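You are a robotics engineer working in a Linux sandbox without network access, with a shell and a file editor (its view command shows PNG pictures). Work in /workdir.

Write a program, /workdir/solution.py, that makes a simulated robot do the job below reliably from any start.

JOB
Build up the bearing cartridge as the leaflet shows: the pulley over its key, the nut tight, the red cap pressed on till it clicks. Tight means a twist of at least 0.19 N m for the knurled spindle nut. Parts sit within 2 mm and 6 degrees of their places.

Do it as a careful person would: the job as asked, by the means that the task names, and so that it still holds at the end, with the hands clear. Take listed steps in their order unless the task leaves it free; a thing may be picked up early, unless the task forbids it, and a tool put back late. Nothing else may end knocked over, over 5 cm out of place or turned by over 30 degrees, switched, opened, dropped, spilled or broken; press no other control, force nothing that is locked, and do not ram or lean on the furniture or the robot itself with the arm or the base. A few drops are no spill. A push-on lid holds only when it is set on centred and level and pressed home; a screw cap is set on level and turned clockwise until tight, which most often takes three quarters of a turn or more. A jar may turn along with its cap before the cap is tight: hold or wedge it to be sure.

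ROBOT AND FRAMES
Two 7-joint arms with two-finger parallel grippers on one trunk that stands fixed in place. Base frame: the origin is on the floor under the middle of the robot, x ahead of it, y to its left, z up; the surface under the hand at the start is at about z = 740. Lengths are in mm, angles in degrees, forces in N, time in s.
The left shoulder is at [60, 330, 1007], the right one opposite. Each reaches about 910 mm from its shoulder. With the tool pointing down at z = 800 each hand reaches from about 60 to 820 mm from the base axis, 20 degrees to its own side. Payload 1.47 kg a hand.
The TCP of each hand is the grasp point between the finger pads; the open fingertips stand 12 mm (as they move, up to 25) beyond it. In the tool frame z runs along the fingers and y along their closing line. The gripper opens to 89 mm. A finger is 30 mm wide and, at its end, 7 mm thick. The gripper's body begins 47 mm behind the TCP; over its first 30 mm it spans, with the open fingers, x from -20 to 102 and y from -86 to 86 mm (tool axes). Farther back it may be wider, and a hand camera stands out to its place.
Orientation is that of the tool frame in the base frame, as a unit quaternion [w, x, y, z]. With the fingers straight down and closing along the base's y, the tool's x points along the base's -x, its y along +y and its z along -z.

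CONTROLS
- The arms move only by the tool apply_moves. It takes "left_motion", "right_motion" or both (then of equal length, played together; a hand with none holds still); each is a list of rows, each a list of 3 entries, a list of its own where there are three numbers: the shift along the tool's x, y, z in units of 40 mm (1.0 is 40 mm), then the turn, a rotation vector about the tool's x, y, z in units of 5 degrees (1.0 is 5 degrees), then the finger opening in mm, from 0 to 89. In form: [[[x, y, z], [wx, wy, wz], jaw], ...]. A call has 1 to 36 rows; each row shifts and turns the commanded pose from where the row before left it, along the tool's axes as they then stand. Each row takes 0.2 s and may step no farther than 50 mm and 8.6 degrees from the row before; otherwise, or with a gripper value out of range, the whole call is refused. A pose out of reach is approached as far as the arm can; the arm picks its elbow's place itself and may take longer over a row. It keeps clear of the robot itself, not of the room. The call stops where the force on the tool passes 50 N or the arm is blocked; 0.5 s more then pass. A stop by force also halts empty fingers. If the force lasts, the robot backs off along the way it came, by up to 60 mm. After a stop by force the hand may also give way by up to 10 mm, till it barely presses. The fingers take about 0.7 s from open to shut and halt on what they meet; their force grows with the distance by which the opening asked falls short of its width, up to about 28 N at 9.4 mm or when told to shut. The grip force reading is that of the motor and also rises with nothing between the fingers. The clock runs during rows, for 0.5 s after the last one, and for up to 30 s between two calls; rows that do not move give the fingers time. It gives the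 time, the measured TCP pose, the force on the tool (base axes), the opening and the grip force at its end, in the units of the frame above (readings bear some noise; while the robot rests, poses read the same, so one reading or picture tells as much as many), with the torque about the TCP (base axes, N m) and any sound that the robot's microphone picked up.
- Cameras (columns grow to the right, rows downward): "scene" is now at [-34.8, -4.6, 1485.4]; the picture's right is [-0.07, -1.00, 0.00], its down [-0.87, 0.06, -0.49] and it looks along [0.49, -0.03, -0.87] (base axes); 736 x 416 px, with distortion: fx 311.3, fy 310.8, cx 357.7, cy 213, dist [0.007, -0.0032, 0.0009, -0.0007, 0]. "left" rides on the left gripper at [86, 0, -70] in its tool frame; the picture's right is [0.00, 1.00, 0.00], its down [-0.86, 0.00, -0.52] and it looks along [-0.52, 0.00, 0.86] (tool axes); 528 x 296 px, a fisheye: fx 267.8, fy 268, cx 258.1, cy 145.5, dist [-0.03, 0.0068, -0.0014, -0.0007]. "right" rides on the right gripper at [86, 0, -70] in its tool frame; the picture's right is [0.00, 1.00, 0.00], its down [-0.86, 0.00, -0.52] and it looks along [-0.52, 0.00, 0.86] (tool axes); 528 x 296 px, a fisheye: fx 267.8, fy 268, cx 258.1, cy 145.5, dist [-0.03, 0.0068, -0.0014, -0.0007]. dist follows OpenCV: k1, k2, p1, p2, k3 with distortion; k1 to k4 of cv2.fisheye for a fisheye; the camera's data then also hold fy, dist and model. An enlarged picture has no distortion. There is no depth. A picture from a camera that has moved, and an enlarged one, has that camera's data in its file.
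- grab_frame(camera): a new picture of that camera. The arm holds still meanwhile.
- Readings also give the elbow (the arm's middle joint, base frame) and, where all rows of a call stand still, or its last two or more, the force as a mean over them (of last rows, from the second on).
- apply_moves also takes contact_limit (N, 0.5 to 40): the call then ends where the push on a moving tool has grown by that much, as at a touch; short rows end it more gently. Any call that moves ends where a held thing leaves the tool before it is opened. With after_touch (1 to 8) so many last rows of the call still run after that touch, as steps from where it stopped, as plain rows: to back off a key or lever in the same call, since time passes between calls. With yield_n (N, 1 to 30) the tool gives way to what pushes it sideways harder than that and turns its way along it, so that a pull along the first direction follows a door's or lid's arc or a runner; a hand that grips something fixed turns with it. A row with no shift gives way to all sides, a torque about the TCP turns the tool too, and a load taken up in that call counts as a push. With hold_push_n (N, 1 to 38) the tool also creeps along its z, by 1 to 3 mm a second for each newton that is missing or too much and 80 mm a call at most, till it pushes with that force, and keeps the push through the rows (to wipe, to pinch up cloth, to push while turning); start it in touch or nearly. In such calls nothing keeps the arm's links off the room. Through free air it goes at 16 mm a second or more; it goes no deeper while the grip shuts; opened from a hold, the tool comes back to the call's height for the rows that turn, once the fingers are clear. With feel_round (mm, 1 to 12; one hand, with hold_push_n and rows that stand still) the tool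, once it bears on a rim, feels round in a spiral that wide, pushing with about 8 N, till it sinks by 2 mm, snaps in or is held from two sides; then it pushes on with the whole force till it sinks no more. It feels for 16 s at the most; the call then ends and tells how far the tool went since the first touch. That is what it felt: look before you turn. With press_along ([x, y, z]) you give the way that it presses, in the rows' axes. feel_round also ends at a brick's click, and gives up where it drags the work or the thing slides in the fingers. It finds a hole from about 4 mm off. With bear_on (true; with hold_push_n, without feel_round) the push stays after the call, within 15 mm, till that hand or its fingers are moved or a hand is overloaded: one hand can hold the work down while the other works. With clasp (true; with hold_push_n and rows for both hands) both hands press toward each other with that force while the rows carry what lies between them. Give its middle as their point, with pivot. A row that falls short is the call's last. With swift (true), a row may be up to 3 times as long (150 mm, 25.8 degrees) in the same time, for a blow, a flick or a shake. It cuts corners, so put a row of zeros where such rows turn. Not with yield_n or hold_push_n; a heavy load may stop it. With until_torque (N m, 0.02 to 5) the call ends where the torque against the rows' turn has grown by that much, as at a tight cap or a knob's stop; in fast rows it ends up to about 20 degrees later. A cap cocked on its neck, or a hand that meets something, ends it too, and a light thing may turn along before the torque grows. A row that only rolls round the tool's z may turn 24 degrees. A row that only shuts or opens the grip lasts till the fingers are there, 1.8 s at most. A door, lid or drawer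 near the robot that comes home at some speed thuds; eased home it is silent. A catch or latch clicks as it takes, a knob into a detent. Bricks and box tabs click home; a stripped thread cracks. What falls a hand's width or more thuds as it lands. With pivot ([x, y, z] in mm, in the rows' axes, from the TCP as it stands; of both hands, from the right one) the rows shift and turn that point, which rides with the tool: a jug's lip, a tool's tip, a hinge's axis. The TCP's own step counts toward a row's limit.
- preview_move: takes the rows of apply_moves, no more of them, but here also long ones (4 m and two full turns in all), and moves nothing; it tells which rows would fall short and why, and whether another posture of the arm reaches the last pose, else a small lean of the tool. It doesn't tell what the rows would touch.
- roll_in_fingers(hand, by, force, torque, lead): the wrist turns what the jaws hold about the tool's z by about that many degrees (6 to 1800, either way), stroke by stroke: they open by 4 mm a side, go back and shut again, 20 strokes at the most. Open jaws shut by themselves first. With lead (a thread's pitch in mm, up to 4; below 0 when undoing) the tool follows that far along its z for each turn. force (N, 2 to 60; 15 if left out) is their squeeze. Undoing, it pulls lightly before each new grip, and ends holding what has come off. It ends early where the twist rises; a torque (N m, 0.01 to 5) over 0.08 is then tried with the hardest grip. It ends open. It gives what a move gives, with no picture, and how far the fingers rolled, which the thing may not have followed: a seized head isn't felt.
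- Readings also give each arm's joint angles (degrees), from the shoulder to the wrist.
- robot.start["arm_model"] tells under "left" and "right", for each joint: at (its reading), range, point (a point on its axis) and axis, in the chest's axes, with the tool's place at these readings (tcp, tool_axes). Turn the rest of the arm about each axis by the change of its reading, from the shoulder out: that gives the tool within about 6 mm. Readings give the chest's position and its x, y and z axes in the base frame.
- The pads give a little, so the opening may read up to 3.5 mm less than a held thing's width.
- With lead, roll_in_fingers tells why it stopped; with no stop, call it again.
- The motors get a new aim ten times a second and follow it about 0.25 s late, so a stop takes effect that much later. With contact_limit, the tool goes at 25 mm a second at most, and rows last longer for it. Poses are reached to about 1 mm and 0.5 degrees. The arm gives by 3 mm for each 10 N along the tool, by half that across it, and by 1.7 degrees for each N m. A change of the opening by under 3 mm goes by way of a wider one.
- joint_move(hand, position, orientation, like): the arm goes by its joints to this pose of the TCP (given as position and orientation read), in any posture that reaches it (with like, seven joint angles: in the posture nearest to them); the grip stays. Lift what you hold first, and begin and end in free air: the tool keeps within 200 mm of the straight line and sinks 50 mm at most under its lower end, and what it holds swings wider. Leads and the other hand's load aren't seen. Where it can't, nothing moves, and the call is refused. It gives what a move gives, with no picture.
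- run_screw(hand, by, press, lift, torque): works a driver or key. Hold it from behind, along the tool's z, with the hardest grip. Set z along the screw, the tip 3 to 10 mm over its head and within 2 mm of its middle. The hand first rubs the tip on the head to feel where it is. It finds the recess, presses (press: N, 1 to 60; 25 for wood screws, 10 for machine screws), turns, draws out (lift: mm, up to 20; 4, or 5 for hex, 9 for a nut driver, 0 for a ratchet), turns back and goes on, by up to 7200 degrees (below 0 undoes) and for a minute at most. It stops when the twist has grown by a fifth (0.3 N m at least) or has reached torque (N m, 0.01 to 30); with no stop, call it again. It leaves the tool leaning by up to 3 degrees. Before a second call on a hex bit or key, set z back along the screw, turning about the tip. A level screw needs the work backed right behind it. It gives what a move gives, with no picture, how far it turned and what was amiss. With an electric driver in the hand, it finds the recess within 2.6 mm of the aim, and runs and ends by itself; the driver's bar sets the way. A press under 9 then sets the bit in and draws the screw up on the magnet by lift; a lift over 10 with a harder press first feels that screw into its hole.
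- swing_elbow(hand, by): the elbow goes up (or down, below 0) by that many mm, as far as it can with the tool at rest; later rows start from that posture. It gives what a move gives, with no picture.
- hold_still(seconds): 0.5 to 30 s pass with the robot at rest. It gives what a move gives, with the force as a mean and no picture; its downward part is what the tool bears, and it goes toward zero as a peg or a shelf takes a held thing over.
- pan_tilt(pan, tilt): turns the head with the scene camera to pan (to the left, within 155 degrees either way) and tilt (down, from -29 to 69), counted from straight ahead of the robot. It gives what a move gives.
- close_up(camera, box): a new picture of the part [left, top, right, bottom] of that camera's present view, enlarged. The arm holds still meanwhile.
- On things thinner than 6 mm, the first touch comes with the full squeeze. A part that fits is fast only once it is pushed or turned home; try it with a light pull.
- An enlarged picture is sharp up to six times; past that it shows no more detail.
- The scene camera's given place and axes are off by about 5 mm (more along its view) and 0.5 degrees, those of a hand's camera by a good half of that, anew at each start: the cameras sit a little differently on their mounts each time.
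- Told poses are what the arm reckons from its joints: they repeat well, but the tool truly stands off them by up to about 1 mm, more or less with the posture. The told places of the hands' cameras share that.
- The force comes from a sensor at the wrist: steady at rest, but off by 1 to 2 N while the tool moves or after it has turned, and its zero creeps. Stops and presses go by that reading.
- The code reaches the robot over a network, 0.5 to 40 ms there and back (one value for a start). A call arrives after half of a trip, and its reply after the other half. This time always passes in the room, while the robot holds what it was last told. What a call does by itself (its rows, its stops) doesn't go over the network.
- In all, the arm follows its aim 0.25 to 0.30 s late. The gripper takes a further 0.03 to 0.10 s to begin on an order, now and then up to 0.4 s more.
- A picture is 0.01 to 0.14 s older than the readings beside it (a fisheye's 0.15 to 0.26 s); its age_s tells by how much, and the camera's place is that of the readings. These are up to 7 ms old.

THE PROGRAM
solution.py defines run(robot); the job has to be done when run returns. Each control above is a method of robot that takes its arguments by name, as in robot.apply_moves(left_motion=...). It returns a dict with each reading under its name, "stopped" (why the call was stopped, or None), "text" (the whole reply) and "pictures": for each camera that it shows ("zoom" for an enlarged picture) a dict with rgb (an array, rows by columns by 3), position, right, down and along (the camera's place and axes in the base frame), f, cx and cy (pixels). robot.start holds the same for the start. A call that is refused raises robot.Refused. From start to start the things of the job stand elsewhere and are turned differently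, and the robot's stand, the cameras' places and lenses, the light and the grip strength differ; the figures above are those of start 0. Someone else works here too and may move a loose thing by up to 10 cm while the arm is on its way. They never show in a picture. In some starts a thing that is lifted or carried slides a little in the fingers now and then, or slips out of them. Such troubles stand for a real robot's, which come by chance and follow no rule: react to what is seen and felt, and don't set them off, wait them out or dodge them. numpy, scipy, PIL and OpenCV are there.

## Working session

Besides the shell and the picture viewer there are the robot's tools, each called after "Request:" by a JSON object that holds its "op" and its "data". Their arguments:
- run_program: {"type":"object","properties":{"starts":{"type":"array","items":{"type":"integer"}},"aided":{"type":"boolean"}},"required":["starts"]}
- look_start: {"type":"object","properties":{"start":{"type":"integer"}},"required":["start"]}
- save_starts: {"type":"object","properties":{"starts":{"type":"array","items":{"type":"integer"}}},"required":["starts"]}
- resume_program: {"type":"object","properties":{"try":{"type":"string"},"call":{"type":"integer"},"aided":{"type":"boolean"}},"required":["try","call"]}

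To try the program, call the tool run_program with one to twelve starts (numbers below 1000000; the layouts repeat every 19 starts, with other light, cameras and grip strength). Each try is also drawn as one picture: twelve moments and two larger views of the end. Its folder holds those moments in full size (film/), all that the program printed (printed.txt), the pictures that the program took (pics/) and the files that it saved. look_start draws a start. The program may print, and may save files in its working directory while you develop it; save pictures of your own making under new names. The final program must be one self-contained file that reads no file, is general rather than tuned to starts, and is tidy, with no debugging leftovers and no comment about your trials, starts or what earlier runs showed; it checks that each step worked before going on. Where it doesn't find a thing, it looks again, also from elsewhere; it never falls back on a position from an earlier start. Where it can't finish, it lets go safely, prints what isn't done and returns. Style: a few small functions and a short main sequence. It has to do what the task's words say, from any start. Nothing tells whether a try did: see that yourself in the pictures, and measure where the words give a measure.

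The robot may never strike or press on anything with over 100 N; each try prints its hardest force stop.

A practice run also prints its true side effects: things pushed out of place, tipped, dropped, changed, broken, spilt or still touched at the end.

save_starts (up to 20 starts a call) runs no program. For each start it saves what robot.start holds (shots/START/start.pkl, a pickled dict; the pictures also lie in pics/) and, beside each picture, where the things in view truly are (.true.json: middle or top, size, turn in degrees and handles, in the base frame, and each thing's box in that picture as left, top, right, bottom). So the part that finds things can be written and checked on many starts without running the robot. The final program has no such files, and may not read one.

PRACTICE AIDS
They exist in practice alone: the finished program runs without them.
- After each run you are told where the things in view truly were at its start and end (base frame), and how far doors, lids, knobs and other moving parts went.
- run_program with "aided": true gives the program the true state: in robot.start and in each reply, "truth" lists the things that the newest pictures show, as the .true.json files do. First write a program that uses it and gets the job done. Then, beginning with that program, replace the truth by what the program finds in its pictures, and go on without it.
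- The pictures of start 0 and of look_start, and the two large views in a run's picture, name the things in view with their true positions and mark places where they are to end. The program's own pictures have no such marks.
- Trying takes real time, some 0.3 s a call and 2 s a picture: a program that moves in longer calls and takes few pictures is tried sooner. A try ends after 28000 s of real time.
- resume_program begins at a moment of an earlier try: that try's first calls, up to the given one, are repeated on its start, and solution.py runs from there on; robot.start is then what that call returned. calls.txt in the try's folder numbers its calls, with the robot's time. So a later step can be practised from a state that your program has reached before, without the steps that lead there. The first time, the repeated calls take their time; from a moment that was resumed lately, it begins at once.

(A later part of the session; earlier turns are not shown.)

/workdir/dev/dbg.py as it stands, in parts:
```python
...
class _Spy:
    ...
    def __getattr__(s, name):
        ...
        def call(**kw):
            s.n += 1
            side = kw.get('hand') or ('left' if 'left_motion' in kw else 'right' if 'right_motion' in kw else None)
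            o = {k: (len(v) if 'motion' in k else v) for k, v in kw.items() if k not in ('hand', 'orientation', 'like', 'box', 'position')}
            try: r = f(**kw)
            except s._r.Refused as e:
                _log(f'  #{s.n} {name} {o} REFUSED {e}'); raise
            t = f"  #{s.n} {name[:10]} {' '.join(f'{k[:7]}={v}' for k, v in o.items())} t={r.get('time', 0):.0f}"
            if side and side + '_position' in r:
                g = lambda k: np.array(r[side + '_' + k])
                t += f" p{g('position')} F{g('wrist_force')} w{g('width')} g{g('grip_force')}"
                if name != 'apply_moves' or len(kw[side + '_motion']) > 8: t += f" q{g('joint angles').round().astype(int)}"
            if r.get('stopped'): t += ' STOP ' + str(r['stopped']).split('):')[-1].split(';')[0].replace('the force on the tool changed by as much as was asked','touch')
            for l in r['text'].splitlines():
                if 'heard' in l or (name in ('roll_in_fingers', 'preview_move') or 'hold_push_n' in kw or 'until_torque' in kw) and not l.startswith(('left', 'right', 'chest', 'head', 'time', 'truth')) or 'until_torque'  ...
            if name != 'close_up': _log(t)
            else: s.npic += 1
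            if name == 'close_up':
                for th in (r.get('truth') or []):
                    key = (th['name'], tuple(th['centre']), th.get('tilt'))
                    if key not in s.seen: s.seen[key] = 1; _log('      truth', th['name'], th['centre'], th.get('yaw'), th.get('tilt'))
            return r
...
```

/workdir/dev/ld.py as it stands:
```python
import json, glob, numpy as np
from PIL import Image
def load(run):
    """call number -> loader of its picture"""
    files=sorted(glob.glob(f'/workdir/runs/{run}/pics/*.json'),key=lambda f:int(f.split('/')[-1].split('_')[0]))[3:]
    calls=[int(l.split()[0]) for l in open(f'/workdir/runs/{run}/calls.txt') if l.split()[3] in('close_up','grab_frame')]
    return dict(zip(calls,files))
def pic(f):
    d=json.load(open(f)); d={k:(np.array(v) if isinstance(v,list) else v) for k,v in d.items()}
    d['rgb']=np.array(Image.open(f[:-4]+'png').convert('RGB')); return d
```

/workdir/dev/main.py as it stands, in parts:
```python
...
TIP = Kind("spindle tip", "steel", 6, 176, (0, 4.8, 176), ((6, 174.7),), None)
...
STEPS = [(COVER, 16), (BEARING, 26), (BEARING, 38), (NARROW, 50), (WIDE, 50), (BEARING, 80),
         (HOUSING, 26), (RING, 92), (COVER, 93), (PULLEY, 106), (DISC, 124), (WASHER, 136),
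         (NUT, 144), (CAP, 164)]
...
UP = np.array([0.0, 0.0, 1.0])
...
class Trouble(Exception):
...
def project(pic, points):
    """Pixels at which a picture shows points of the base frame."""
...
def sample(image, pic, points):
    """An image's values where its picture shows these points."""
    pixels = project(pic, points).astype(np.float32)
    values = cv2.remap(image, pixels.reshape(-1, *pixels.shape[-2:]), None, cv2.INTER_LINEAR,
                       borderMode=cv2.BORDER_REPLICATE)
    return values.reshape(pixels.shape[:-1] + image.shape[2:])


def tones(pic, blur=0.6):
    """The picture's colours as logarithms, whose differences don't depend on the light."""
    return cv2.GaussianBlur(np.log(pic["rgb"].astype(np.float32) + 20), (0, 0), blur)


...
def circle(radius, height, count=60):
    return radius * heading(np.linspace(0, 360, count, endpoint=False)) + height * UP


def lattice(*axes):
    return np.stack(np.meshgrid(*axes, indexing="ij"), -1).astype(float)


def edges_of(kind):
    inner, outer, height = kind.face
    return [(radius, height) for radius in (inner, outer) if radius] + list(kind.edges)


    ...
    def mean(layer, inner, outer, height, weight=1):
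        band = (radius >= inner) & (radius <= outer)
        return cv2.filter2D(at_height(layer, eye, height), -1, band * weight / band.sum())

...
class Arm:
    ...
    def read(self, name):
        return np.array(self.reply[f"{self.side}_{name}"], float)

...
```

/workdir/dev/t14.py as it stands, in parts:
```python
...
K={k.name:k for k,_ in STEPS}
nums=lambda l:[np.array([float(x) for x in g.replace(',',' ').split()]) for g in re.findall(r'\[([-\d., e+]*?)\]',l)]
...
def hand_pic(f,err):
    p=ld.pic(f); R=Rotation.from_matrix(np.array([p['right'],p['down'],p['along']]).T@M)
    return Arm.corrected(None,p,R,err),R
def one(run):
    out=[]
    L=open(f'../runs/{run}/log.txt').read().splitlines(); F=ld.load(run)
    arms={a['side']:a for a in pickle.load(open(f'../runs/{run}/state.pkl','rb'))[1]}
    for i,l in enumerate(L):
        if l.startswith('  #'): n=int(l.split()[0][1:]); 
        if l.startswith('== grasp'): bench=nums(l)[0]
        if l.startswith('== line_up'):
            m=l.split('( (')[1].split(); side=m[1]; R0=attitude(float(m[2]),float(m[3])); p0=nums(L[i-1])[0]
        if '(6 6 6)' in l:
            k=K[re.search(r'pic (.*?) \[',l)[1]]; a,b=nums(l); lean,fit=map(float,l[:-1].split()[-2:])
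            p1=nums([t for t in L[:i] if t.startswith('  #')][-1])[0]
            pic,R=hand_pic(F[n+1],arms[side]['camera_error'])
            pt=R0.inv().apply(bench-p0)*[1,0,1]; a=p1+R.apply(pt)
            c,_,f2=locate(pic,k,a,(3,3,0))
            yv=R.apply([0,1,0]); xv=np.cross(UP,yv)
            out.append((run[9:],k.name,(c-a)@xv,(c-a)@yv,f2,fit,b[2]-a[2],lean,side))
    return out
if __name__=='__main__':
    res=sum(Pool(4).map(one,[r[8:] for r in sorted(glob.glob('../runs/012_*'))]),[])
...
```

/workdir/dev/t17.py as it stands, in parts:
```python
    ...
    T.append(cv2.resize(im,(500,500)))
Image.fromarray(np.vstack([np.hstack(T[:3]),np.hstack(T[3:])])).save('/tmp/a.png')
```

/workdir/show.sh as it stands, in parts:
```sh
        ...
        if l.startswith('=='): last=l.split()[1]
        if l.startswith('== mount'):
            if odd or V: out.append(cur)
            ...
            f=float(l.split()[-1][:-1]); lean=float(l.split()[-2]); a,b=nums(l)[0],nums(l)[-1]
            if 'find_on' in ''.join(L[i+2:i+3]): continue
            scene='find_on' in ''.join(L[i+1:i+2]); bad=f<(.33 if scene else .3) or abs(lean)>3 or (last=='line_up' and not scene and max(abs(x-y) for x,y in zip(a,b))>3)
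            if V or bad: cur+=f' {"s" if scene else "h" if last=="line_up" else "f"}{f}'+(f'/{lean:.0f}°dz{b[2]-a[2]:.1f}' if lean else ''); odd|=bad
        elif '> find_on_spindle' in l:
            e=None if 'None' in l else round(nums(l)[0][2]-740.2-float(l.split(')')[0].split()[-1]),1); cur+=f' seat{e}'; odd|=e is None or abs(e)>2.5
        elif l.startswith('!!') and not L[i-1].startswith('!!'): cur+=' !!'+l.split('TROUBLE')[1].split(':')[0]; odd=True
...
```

Request:
{"op": "run_program", "data": {"starts": [0,2,6,8,15], "aided": true}}

```text
start 0: the program ran to its end; ended at 1172 s after 780 calls; force stops 0; side effects: none; picture: runs/015_start0/film.png
truly, at the start (base frame, mm): bearing cover middle [468.0, 177.0, 745.0], turned -77.0 degrees; ball bearing middle [489.0, 266.0, 746.0], turned -169.0 degrees; ball bearing middle [478.0, 405.0, 746.0], turned -68.0 degrees; narrow spacer middle [472.0, -142.0, 755.0], turned -120.0 degrees; wide spacer middle [532.0, -100.0, 755.0], turned 90.0 degrees; ball bearing middle [381.0, 188.0, 746.0], turned -173.0 degrees; spindle housing middle [394.0, -303.0, 773.0], turned 91.0 degrees; brass distance ring middle [441.0, -78.0, 747.0], turned -86.0 degrees; bearing cover middle [300.0, -160.0, 745.0], turned -38.0 degrees; toothed pulley middle [295.0, 330.0, 749.0], turned -171.0 degrees; encoder disc middle [323.0, 6.0, 746.0], turned 121.0 degrees; thrust washer middle [233.0, 56.0, 744.0], turned 122.0 degrees; knurled spindle nut middle [554.0, -202.0, 749.0], turned 162.0 degrees; end cap middle [532.0, 166.0, 750.0], turned 168.0 degrees; upright spindle middle [441.0, 20.0, 828.0], turned -90.0 degrees; blue plug gauge middle [363.0, -467.0, 778.0], turned -84.0 degrees
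truly, at the end (base frame, mm): bearing cover middle [441.0, 20.0, 761.0], turned -104.0 degrees; ball bearing middle [441.0, 20.0, 784.0], turned 146.0 degrees; ball bearing middle [441.0, 20.0, 772.0], turned -132.0 degrees; narrow spacer middle [441.0, 20.0, 805.0], turned -111.0 degrees; wide spacer middle [442.0, 20.0, 805.0], turned 106.0 degrees; ball bearing middle [441.0, 20.0, 826.0], turned 161.0 degrees; spindle housing middle [441.0, 20.0, 799.0], turned 111.0 degrees; brass distance ring middle [441.0, 20.0, 839.0], turned -92.0 degrees; bearing cover middle [442.0, 20.0, 838.0], turned -41.0 degrees; toothed pulley middle [441.0, 20.0, 855.0], turned -93.0 degrees; encoder disc middle [441.0, 20.0, 870.0], turned 61.0 degrees; thrust washer middle [441.0, 20.0, 880.0], turned 95.0 degrees; knurled spindle nut middle [441.0, 20.0, 893.0], turned -157.0 degrees; end cap middle [441.0, 20.0, 914.0], turned -107.0 degrees
With the toothed pulley: the part slipped out of the fingers.
With the encoder disc: the encoder disc is not where it was seen.
The cartridge is built.

start 2: the program ran to its end; ended at 1035 s after 676 calls; force stops 0; side effects: none; picture: runs/015_start2/film.png
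truly, at the start (base frame, mm): bearing cover middle [785.0, 334.0, 745.0], turned -172.0 degrees; ball bearing middle [544.0, 150.0, 746.0], turned 110.0 degrees; ball bearing middle [576.0, 454.0, 746.0], turned 18.0 degrees; narrow spacer middle [633.0, -283.0, 755.0], turned 156.0 degrees; wide spacer middle [701.0, 429.0, 755.0], turned 1.0 degrees; ball bearing middle [712.0, -28.0, 746.0], turned -52.0 degrees; spindle housing middle [530.0, -97.0, 773.0], turned -109.0 degrees; brass distance ring middle [644.0, 209.0, 747.0], turned -85.0 degrees; bearing cover middle [759.0, -275.0, 745.0], turned 42.0 degrees; toothed pulley middle [576.0, 307.0, 749.0], turned -70.0 degrees; encoder disc middle [496.0, 73.0, 746.0], turned 16.0 degrees; thrust washer middle [638.0, -118.0, 744.0], turned 48.0 degrees; knurled spindle nut middle [434.0, -177.0, 749.0], turned 91.0 degrees; end cap middle [660.0, 288.0, 750.0], turned 70.0 degrees; blue plug gauge middle [563.0, -367.0, 778.0], turned -84.0 degrees; small ring gauge middle [483.0, -367.0, 748.0], turned -84.0 degrees
truly, at the end (base frame, mm): bearing cover middle [641.0, 120.0, 838.0], turned 167.0 degrees; ball bearing middle [641.0, 120.0, 784.0], turned 110.0 degrees; ball bearing middle [641.0, 120.0, 772.0], turned -34.0 degrees; narrow spacer middle [641.0, 120.0, 805.0], turned -172.0 degrees; wide spacer middle [641.0, 120.0, 805.0], turned -30.0 degrees; ball bearing middle [641.0, 120.0, 826.0], turned -39.0 degrees; spindle housing middle [641.0, 120.0, 799.0], turned -87.0 degrees; brass distance ring middle [641.0, 120.0, 839.0], turned -58.0 degrees; bearing cover middle [641.0, 120.0, 761.0], turned 98.0 degrees; toothed pulley middle [641.0, 120.0, 855.0], turned -91.0 degrees; encoder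 disc middle [641.0, 120.0, 870.0], turned 26.0 degrees; thrust washer middle [641.0, 120.0, 880.0], turned 70.0 degrees; knurled spindle nut middle [641.0, 120.0, 893.0], turned 126.0 degrees; end cap middle [641.0, 120.0, 914.0], turned 43.0 degrees
The cartridge is built.

start 6: the program ran to its end; ended at 1163 s after 729 calls; force stops 0; side effects: none; picture: runs/015_start6/film.png
truly, at the start (base frame, mm): bearing cover middle [269.0, 124.0, 745.0], turned -177.0 degrees; ball bearing middle [517.0, 500.0, 746.0], turned -112.0 degrees; ball bearing middle [316.0, 280.0, 746.0], turned 131.0 degrees; narrow spacer middle [299.0, -87.0, 755.0], turned -118.0 degrees; wide spacer middle [475.0, 407.0, 755.0], turned 82.0 degrees; ball bearing middle [238.0, -224.0, 746.0], turned 35.0 degrees; spindle housing middle [499.0, -188.0, 773.0], turned -155.0 degrees; brass distance ring middle [386.0, 205.0, 747.0], turned 154.0 degrees; bearing cover middle [496.0, -65.0, 745.0], turned -109.0 degrees; toothed pulley middle [271.0, 32.0, 749.0], turned 71.0 degrees; encoder disc middle [403.0, -212.0, 746.0], turned -47.0 degrees; thrust washer middle [528.0, 18.0, 744.0], turned -35.0 degrees; knurled spindle nut middle [391.0, -118.0, 749.0], turned -123.0 degrees; end cap middle [305.0, 405.0, 750.0], turned 36.0 degrees; upright spindle middle [441.0, 70.0, 828.0], turned -90.0 degrees; leaflet middle [677.0, 49.0, 873.0], turned -89.0 degrees
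truly, at the end (base frame, mm): bearing cover middle [442.0, 70.0, 838.0], turned 150.0 degrees; ball bearing middle [441.0, 70.0, 784.0], turned -125.0 degrees; ball bearing middle [441.0, 70.0, 826.0], turned 152.0 degrees; narrow spacer middle [441.0, 70.0, 805.0], turned -118.0 degrees; wide spacer middle [441.0, 70.0, 805.0], turned 25.0 degrees; ball bearing middle [441.0, 70.0, 772.0], turned 69.0 degrees; spindle housing middle [441.0, 70.0, 799.0], turned -148.0 degrees; brass distance ring middle [441.0, 70.0, 839.0], turned 110.0 degrees; bearing cover middle [442.0, 70.0, 761.0], turned -75.0 degrees; toothed pulley middle [441.0, 70.0, 855.0], turned -93.0 degrees; encoder disc middle [441.0, 70.0, 870.0], turned -24.0 degrees; thrust washer middle [441.0, 70.0, 880.0], turned 90.0 degrees; knurled spindle nut middle [441.0, 70.0, 893.0], turned -107.0 degrees; end cap middle [441.0, 70.0, 914.0], turned -22.0 degrees
With the bearing cover: the right arm met something on its way down to the bearing cover.
The cartridge is built.

start 8: the program ran to its end; ended at 1016 s after 654 calls; force stops 0; side effects: none; picture: runs/015_start8/film.png
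truly, at the start (base frame, mm): bearing cover middle [505.0, 419.0, 745.0], turned -133.0 degrees; ball bearing middle [344.0, -57.0, 746.0], turned -11.0 degrees; ball bearing middle [366.0, 285.0, 746.0], turned -23.0 degrees; narrow spacer middle [252.0, -241.0, 755.0], turned 89.0 degrees; wide spacer middle [412.0, 186.0, 755.0], turned -93.0 degrees; ball bearing middle [300.0, 64.0, 746.0], turned 7.0 degrees; spindle housing middle [363.0, -385.0, 773.0], turned -99.0 degrees; brass distance ring middle [441.0, 253.0, 747.0], turned 119.0 degrees; bearing cover middle [525.0, -104.0, 745.0], turned 126.0 degrees; toothed pulley middle [286.0, 195.0, 749.0], turned 158.0 degrees; encoder disc middle [474.0, -221.0, 746.0], turned 116.0 degrees; thrust washer middle [523.0, 66.0, 744.0], turned 2.0 degrees; knurled spindle nut middle [378.0, -140.0, 749.0], turned -148.0 degrees; end cap middle [304.0, 120.0, 750.0], turned 101.0 degrees; upright spindle middle [441.0, 20.0, 828.0], turned -90.0 degrees; leaflet middle [722.0, 54.0, 873.0], turned -97.0 degrees
truly, at the end (base frame, mm): bearing cover middle [440.0, 20.0, 761.0], turned 166.0 degrees; ball bearing middle [440.0, 20.0, 772.0], turned 19.0 degrees; ball bearing middle [440.0, 20.0, 826.0], turned -16.0 degrees; narrow spacer middle [440.0, 20.0, 805.0], turned 135.0 degrees; wide spacer middle [440.0, 20.0, 805.0], turned -128.0 degrees; ball bearing middle [440.0, 20.0, 784.0], turned -2.0 degrees; spindle housing middle [440.0, 20.0, 799.0], turned -98.0 degrees; brass distance ring middle [440.0, 20.0, 839.0], turned 83.0 degrees; bearing cover middle [440.0, 20.0, 838.0], turned 138.0 degrees; toothed pulley middle [440.0, 20.0, 855.0], turned -94.0 degrees; encoder disc middle [440.0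, 20.0, 870.0], turned 133.0 degrees; thrust washer middle [440.0, 21.0, 880.0], turned -86.0 degrees; knurled spindle nut middle [440.0, 20.0, 893.0], turned -137.0 degrees; end cap middle [440.0, 20.0, 914.0], turned 81.0 degrees
With the encoder disc: the part slipped out of the fingers.
The cartridge is built.

start 15: the program ran to its end; ended at 1094 s after 708 calls; force stops 0; side effects: none; picture: runs/015_start15/film.png
truly, at the start (base frame, mm): bearing cover middle [550.0, 192.0, 745.0], turned 94.0 degrees; ball bearing middle [460.0, 376.0, 746.0], turned 47.0 degrees; ball bearing middle [488.0, 47.0, 746.0], turned -94.0 degrees; narrow spacer middle [686.0, -414.0, 755.0], turned 146.0 degrees; wide spacer middle [828.0, 216.0, 755.0], turned 164.0 degrees; ball bearing middle [425.0, -341.0, 746.0], turned -159.0 degrees; spindle housing middle [662.0, -214.0, 773.0], turned -65.0 degrees; brass distance ring middle [436.0, -26.0, 747.0], turned 98.0 degrees; bearing cover middle [700.0, -27.0, 745.0], turned 5.0 degrees; toothed pulley middle [727.0, 300.0, 749.0], turned -143.0 degrees; encoder disc middle [551.0, -166.0, 746.0], turned 69.0 degrees; thrust washer middle [432.0, 135.0, 744.0], turned -120.0 degrees; knurled spindle nut middle [408.0, -122.0, 749.0], turned 28.0 degrees; end cap middle [568.0, 89.0, 750.0], turned 57.0 degrees; upright spindle middle [591.0, -30.0, 828.0], turned -90.0 degrees; blue plug gauge middle [513.0, -517.0, 778.0], turned -84.0 degrees
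truly, at the end (base frame, mm): bearing cover middle [591.0, -30.0, 761.0], turned 93.0 degrees; ball bearing middle [591.0, -30.0, 772.0], turned -30.0 degrees; ball bearing middle [591.0, -30.0, 784.0], turned -76.0 degrees; narrow spacer middle [591.0, -30.0, 805.0], turned -176.0 degrees; wide spacer middle [591.0, -30.0, 805.0], turned 138.0 degrees; ball bearing middle [591.0, -30.0, 826.0], turned -132.0 degrees; spindle housing middle [591.0, -30.0, 799.0], turned -46.0 degrees; brass distance ring middle [591.0, -30.0, 839.0], turned 113.0 degrees; bearing cover middle [591.0, -30.0, 838.0], turned -26.0 degrees; toothed pulley middle [591.0, -30.0, 855.0], turned -90.0 degrees; encoder disc middle [591.0, -30.0, 870.0], turned 80.0 degrees; thrust washer middle [591.0, -30.0, 880.0], turned -143.0 degrees; knurled spindle nut middle [591.0, -30.0, 893.0], turned 27.0 degrees; end cap middle [591.0, -30.0, 914.0], turned 46.0 degrees
The cartridge is built.
```

```bash
cd /workdir; python3 - <<'E'
t=open('show.sh').read()
t=t.replace("""            if 'find_on' in ''.join(L[i+2:i+3]): continue""","""            if 'find_on' in ''.join(L[i+2:i+3]): continue
            if '(6 6 6)' in ''.join(L[i+1:i+2]): f0=f; continue
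            if '(6 6 6)' in l:
                if f>f0+.06 or f<.3: cur+=f' SLID{f0}>{f}/{lean:.0f}°dz{b[2]-a[2]-2:.1f}'; odd=True
                continue""")
open('show.sh','w').write(t)
E
./show.sh '015_*' | sed -E 's/( T){6,}/ T×many/g; s/ SIDE//2g' | cut -c1-260
```

```text
015_start0
  bearing#135 l63/23 s0.3 seat-0.4
  narrow#178 l63/23 s0.32 seat0.7
  wide#219 r63/24 T×many seat0.7
  bearing#267 l0/23 SET_DOWN T r63/24 seat-0.1
  ring#373 r63/24 seat3.3
  cover#444 l0/23 SET_DOWN T l63/23 SLID0.4>0.66/0°dz-5.1 seat-0.7
  pulley#507 r25/22 SET_DOWN T l0/19 [the held thing left the tool#556] <thud#556> !! the part slipped out of the fingers s0.23 seatNone
  disc#608 l0/24 f0.06 !! the encoder disc is not where it was seen s0.15 seatNone
  washer#666 r0/23 tip(-1.1,-1.3;0.34) seat-0.1
  nut#701 r0/23 tip(-1.3,-1.3;0.31) T [the twist at the wrist rose to#735] seat0.7
  cap#744 l0/23 SLID0.45>0.55/0°dz-1.1 <snap#771> seat0.4 END real 1661
015_start15
  cover#43 SIDE l63/24 seat-0.8
  wide#245 SIDE l63/22 SLID0.53>0.6/0°dz-1.3 s0.28 seat0.0
  housing#343 SIDE r63/24 SLID0.53>0.61/0°dz-1.0 seat-0.1
  cover#439 SIDE r25/3 SET_DOWN T r63/24 seat-0.9
  nut#631 r0/22 T [the twist at the wrist rose to#662] seat0.5
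  cap#671 l0/22 <snap#699> seat-0.4 END real 1560
015_start2
  cover#43 r63/22 SLID0.55>0.68/-1°dz-1.2 seat-0.2
  narrow#176 r63/23 s0.28 seat0.2
  ring#342 l63/16 s0.27 seat8.4
  washer#542 r0/22 SET_DOWN T l0/22 seat0.4
  nut#603 l0/22 T [the twist at the wrist rose to#632] seat0.8
  cap#641 l0/22 T <snap#667> seat-0.4 END real 1513
015_start6
  bearing#86 l63/23 SLID0.64>0.72/2°dz-1.8 seat0.9
  bearing#129 l0/23 SET_DOWN T r63/21 seat-0.4
  narrow#195 l63/7 s0.24 seatNone
  wide#238 l63/24 SLID0.48>0.6/3°dz-2.1 tip(1.5,0.2;0.39) seat0.1
  bearing#278 l0/22 SET_DOWN T l63/24 seat0.0
  housing#339 r63/24 SLID0.53>0.62/0°dz-1.1 tip(0.6,-1.3;0.43) seat-0.8
  ring#384 l0/23 SET_DOWN T l63/24 s0.25 seatNone
  cover#444 r63/15 T !! the right arm met something on its way down to the bearing cover s0.27 seatNone
  cover#470 r63/6 tip(-0.3,-1.4;0.45) seat-0.8
  pulley#511 l0/23 T×many seat0.3
  disc#575 r0/23 tip(-0.2,-1.3;0.48) seat-0.7
  washer#612 l0/17 SLID0.41>0.5/-0°dz-1.8 seat-0.8
  nut#649 r0/23 tip(-1.3,-2.9;0.34) T [the twist at the wrist rose to#683] seat0.4
  cap#694 l0/18 <snap#720> seat-0.3 END real 1625
015_start8
  narrow#167 l63/22 SLID0.42>0.64/3°dz-5.7 s0.24 seatNone
  wide#209 r63/22 SLID0.31>0.56/4°dz-7.0 s0.32 seat2.0
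  bearing#250 l0/22 SET_DOWN T r63/22 seat0.3
  pulley#433 r0/23 SLID0.33>0.4/-0°dz-1.7 seat0.2
  disc#481 r0/23 [the held thing left the tool#499] !! the part slipped out of the fingers s0.14 seatNone
  nut#580 r0/23 T [the twist at the wrist rose to#609] seat1.2
  cap#618 r0/23 <snap#645> seat0.3 END real 1500
```

```bash
cd /workdir/dev && cat > t24.py <<'E'
from t14 import *
import zlib,sys
def arms_of(run):
    S=pickle.load(open(f'../runs/{run}/states.pkl','rb')); return {a['side']:a for a in pickle.loads(zlib.decompress(S[max(S)]))[1]}
def checks(run):
    """(number of parts on the spindle, wide picture, close picture, flange place)"""
    L=open(f'../runs/{run}/log.txt').read().splitlines(); F=ld.load(run); arms=arms_of(run); out=[]
    for i,l in enumerate(L):
        if l.startswith('  #') and '=1 t=' in l: n=int(l.split()[0][1:]); side='left' if 'left' in l else 'right'
        if l.startswith('== mount'):
            name,seat=re.search(r'\( (.*?) (\d+)',l).groups(); step=STEPS.index((K[name],int(seat))); ok=False
        if '> mount' in l: ok='True' in l
        if '> locate (pic spindle [' in l and 'key_dir' in L[i+1] and '(8 8 0)' in l:
            out.append((step+ok,hand_pic(F[n+1],arms[side]['camera_error'])[0],hand_pic(F[n+2],arms[side]['camera_error'])[0],nums(l)[1]))
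    return out
if __name__=='__main__':
    from PIL import Image
    T=[]
    for run,steps in (('015_start2',(4,8)),('015_start6',(4,8)),('015_start8',(4,5)),('015_start0',(3,8))):
        C={c[0]:c for c in checks(run)[::-1]}
        for s in steps:
            _,w,pic,foot=C[s]; k,seat=STEPS[s-1]; im=(255*(pic['rgb']/255.)**.7).astype(np.uint8).copy()
            for r,h in edges_of(k)[:2]:
                for u,v in project(pic,foot+seat*UP+circle(r,h,16)): cv2.circle(im,(int(round(u)),int(round(v))),1,(0,255,0),-1)
            T.append(cv2.resize(im,(370,370)))
    Image.fromarray(np.vstack([np.hstack(T[:4]),np.hstack(T[4:])])).save('/tmp/a.png')
E
python3 t24.py
```

```text
(no output)
```

View /tmp/a.png

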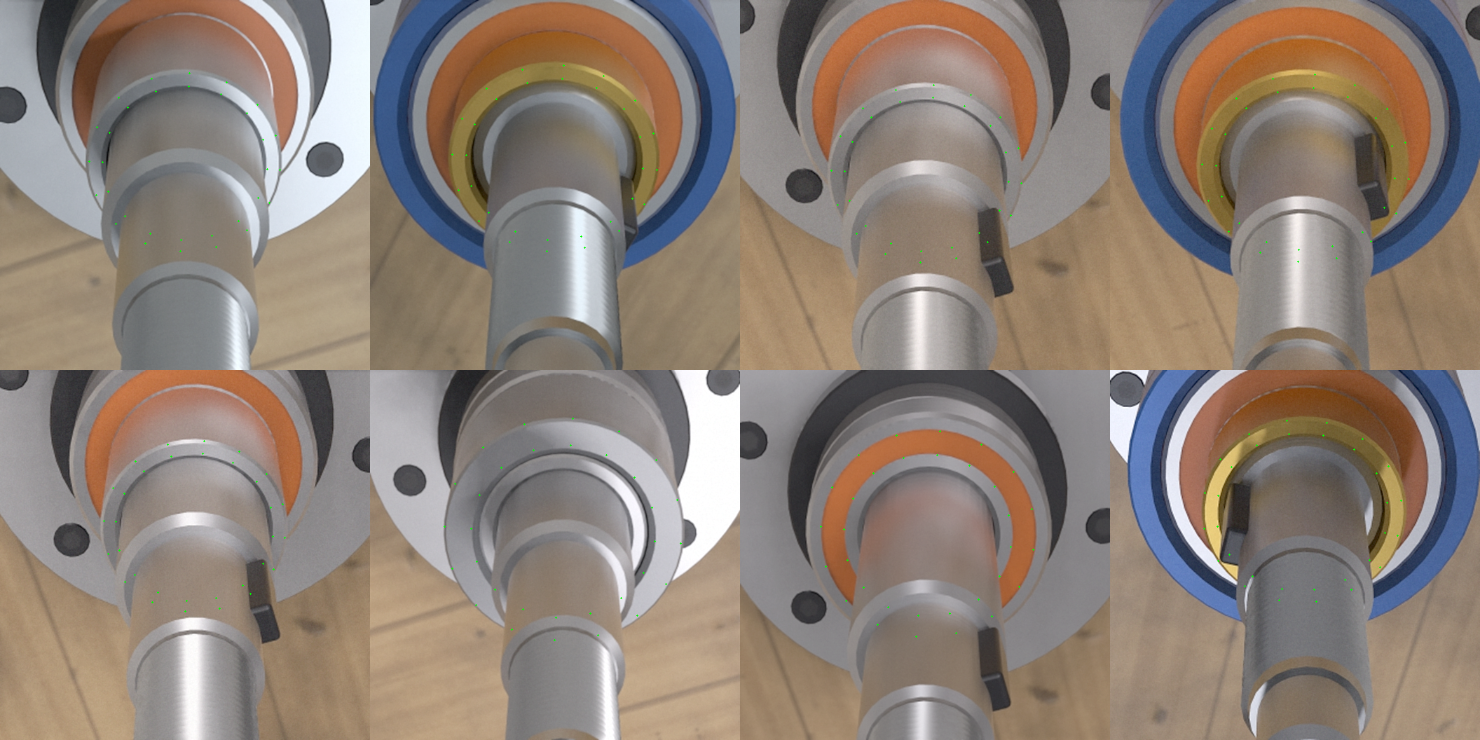

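```bash
cd /workdir/dev && cat > t25.py <<'E'
from t24 import *
def scores(pic,kind,foot,seat,gap=.3,xy=.5):
    near=circle(1,0)@(pic['position']-foot)>0
    spots=foot+lattice([-xy,0,xy],[-xy,0,xy],np.arange(seat-2,TIP.height,.5)).reshape(-1,1,3)
    im=tones(pic,.7); C=[]
    for r,h in edges_of(kind):
        st=np.linalg.norm(sample(im,pic,spots+circle(r-gap,h)[near])-sample(im,pic,spots+circle(r+gap,h)[near]),axis=-1); C.append(st/(st+.4))
    C=np.array(C); M=C.mean(-1); Q=np.percentile(C,30,axis=-1)
    out=[]
    for f in (M.mean(0),M.min(0),Q.mean(0),np.percentile(C.mean(0),20,axis=-1),np.exp(np.log(C+.02).mean((0,2)))):
        out.append((f.max(),spots[f.argmax(),0,2]-foot[2]-seat))
    return out
if __name__=='__main__':
    P={s:[] for s in range(15)}; A={s:[] for s in range(15)}
    for run in [r[8:] for r in sorted(glob.glob('../runs/015_*'))]:
        for s,w,c,foot in checks(run):
            if s: P[s-1].append(scores(w,STEPS[s-1][0],foot,STEPS[s-1][1]))
            if s<14: A[s].append(scores(w,STEPS[s][0],foot,STEPS[s][1]))
    for s in range(14):
        p=np.array(P[s]); a=np.array(A[s]) if A[s] else np.zeros((1,5,2))
        print(f'{STEPS[s][0].name:16}',' | '.join(f'{p[:,j,0].min():.2f} {a[:,j,0].max():.2f} z{p[:,j,1].min():.1f}..{p[:,j,1].max():.1f}' for j in range(5)))
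E
python3 t25.py
```

```text
bearing cover    0.56 0.00 z0.0..3.0 | 0.43 0.00 z0.0..4.0 | 0.50 0.00 z-0.5..2.5 | 0.47 0.00 z-1.5..5.0 | 0.54 0.00 z0.0..3.0
ball bearing     0.49 0.28 z1.0..3.0 | 0.39 0.25 z-2.0..2.0 | 0.46 0.13 z0.5..3.0 | 0.47 0.23 z-1.5..3.0 | 0.48 0.20 z1.0..3.0
ball bearing     0.45 0.31 z0.0..2.0 | 0.31 0.21 z-1.5..3.0 | 0.41 0.19 z0.0..1.5 | 0.41 0.21 z-2.0..2.5 | 0.44 0.23 z0.0..1.5
narrow spacer    0.44 0.29 z-1.0..2.5 | 0.32 0.20 z-1.0..2.5 | 0.39 0.19 z-1.5..3.0 | 0.39 0.20 z-1.0..2.5 | 0.42 0.21 z-1.0..2.5
wide spacer      0.38 0.29 z-0.5..3.0 | 0.24 0.22 z-2.0..2.0 | 0.35 0.17 z-0.5..3.0 | 0.34 0.22 z-0.5..2.5 | 0.36 0.22 z0.0..3.0
ball bearing     0.46 0.28 z-0.5..2.0 | 0.30 0.25 z-1.5..0.5 | 0.42 0.14 z-0.5..1.5 | 0.43 0.22 z-1.5..1.5 | 0.43 0.21 z-0.5..1.5
spindle housing  0.51 0.32 z-0.5..1.0 | 0.45 0.26 z-1.5..1.0 | 0.46 0.20 z-0.5..1.5 | 0.47 0.25 z-0.5..0.5 | 0.52 0.23 z-0.5..1.0
brass ring       0.41 0.32 z-2.0..1.0 | 0.32 0.29 z-2.0..7.5 | 0.33 0.20 z-1.5..1.5 | 0.37 0.25 z-0.5..1.5 | 0.40 0.26 z-2.0..1.0
bearing cover    0.59 0.42 z-1.5..1.0 | 0.53 0.37 z-2.0..1.0 | 0.52 0.28 z-2.0..1.5 | 0.51 0.33 z-1.5..2.0 | 0.59 0.35 z-1.5..1.5
toothed pulley   0.56 0.42 z-1.0..1.5 | 0.51 0.28 z-1.5..1.0 | 0.51 0.32 z-1.0..1.0 | 0.52 0.31 z-1.0..1.5 | 0.57 0.34 z-1.0..1.5
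encoder disc     0.40 0.24 z-0.5..1.5 | 0.25 0.18 z7.5..9.5 | 0.33 0.14 z-0.5..2.0 | 0.33 0.16 z-0.5..2.0 | 0.33 0.15 z-0.5..1.5
thrust washer    0.50 0.32 z-0.5..3.0 | 0.39 0.31 z-1.0..1.5 | 0.43 0.17 z-1.5..1.5 | 0.39 0.24 z-1.5..3.0 | 0.46 0.24 z-0.5..1.5
spindle nut      0.54 0.35 z1.5..2.5 | 0.37 0.26 z1.5..3.0 | 0.46 0.23 z0.5..2.5 | 0.48 0.25 z0.5..3.0 | 0.50 0.25 z1.5..2.5
end cap          0.36 0.26 z-1.0..1.0 | 0.28 0.25 z-1.0..1.0 | 0.26 0.11 z-1.5..1.0 | 0.23 0.10 z-1.5..1.0 | 0.34 0.19 z-1.0..1.5
```

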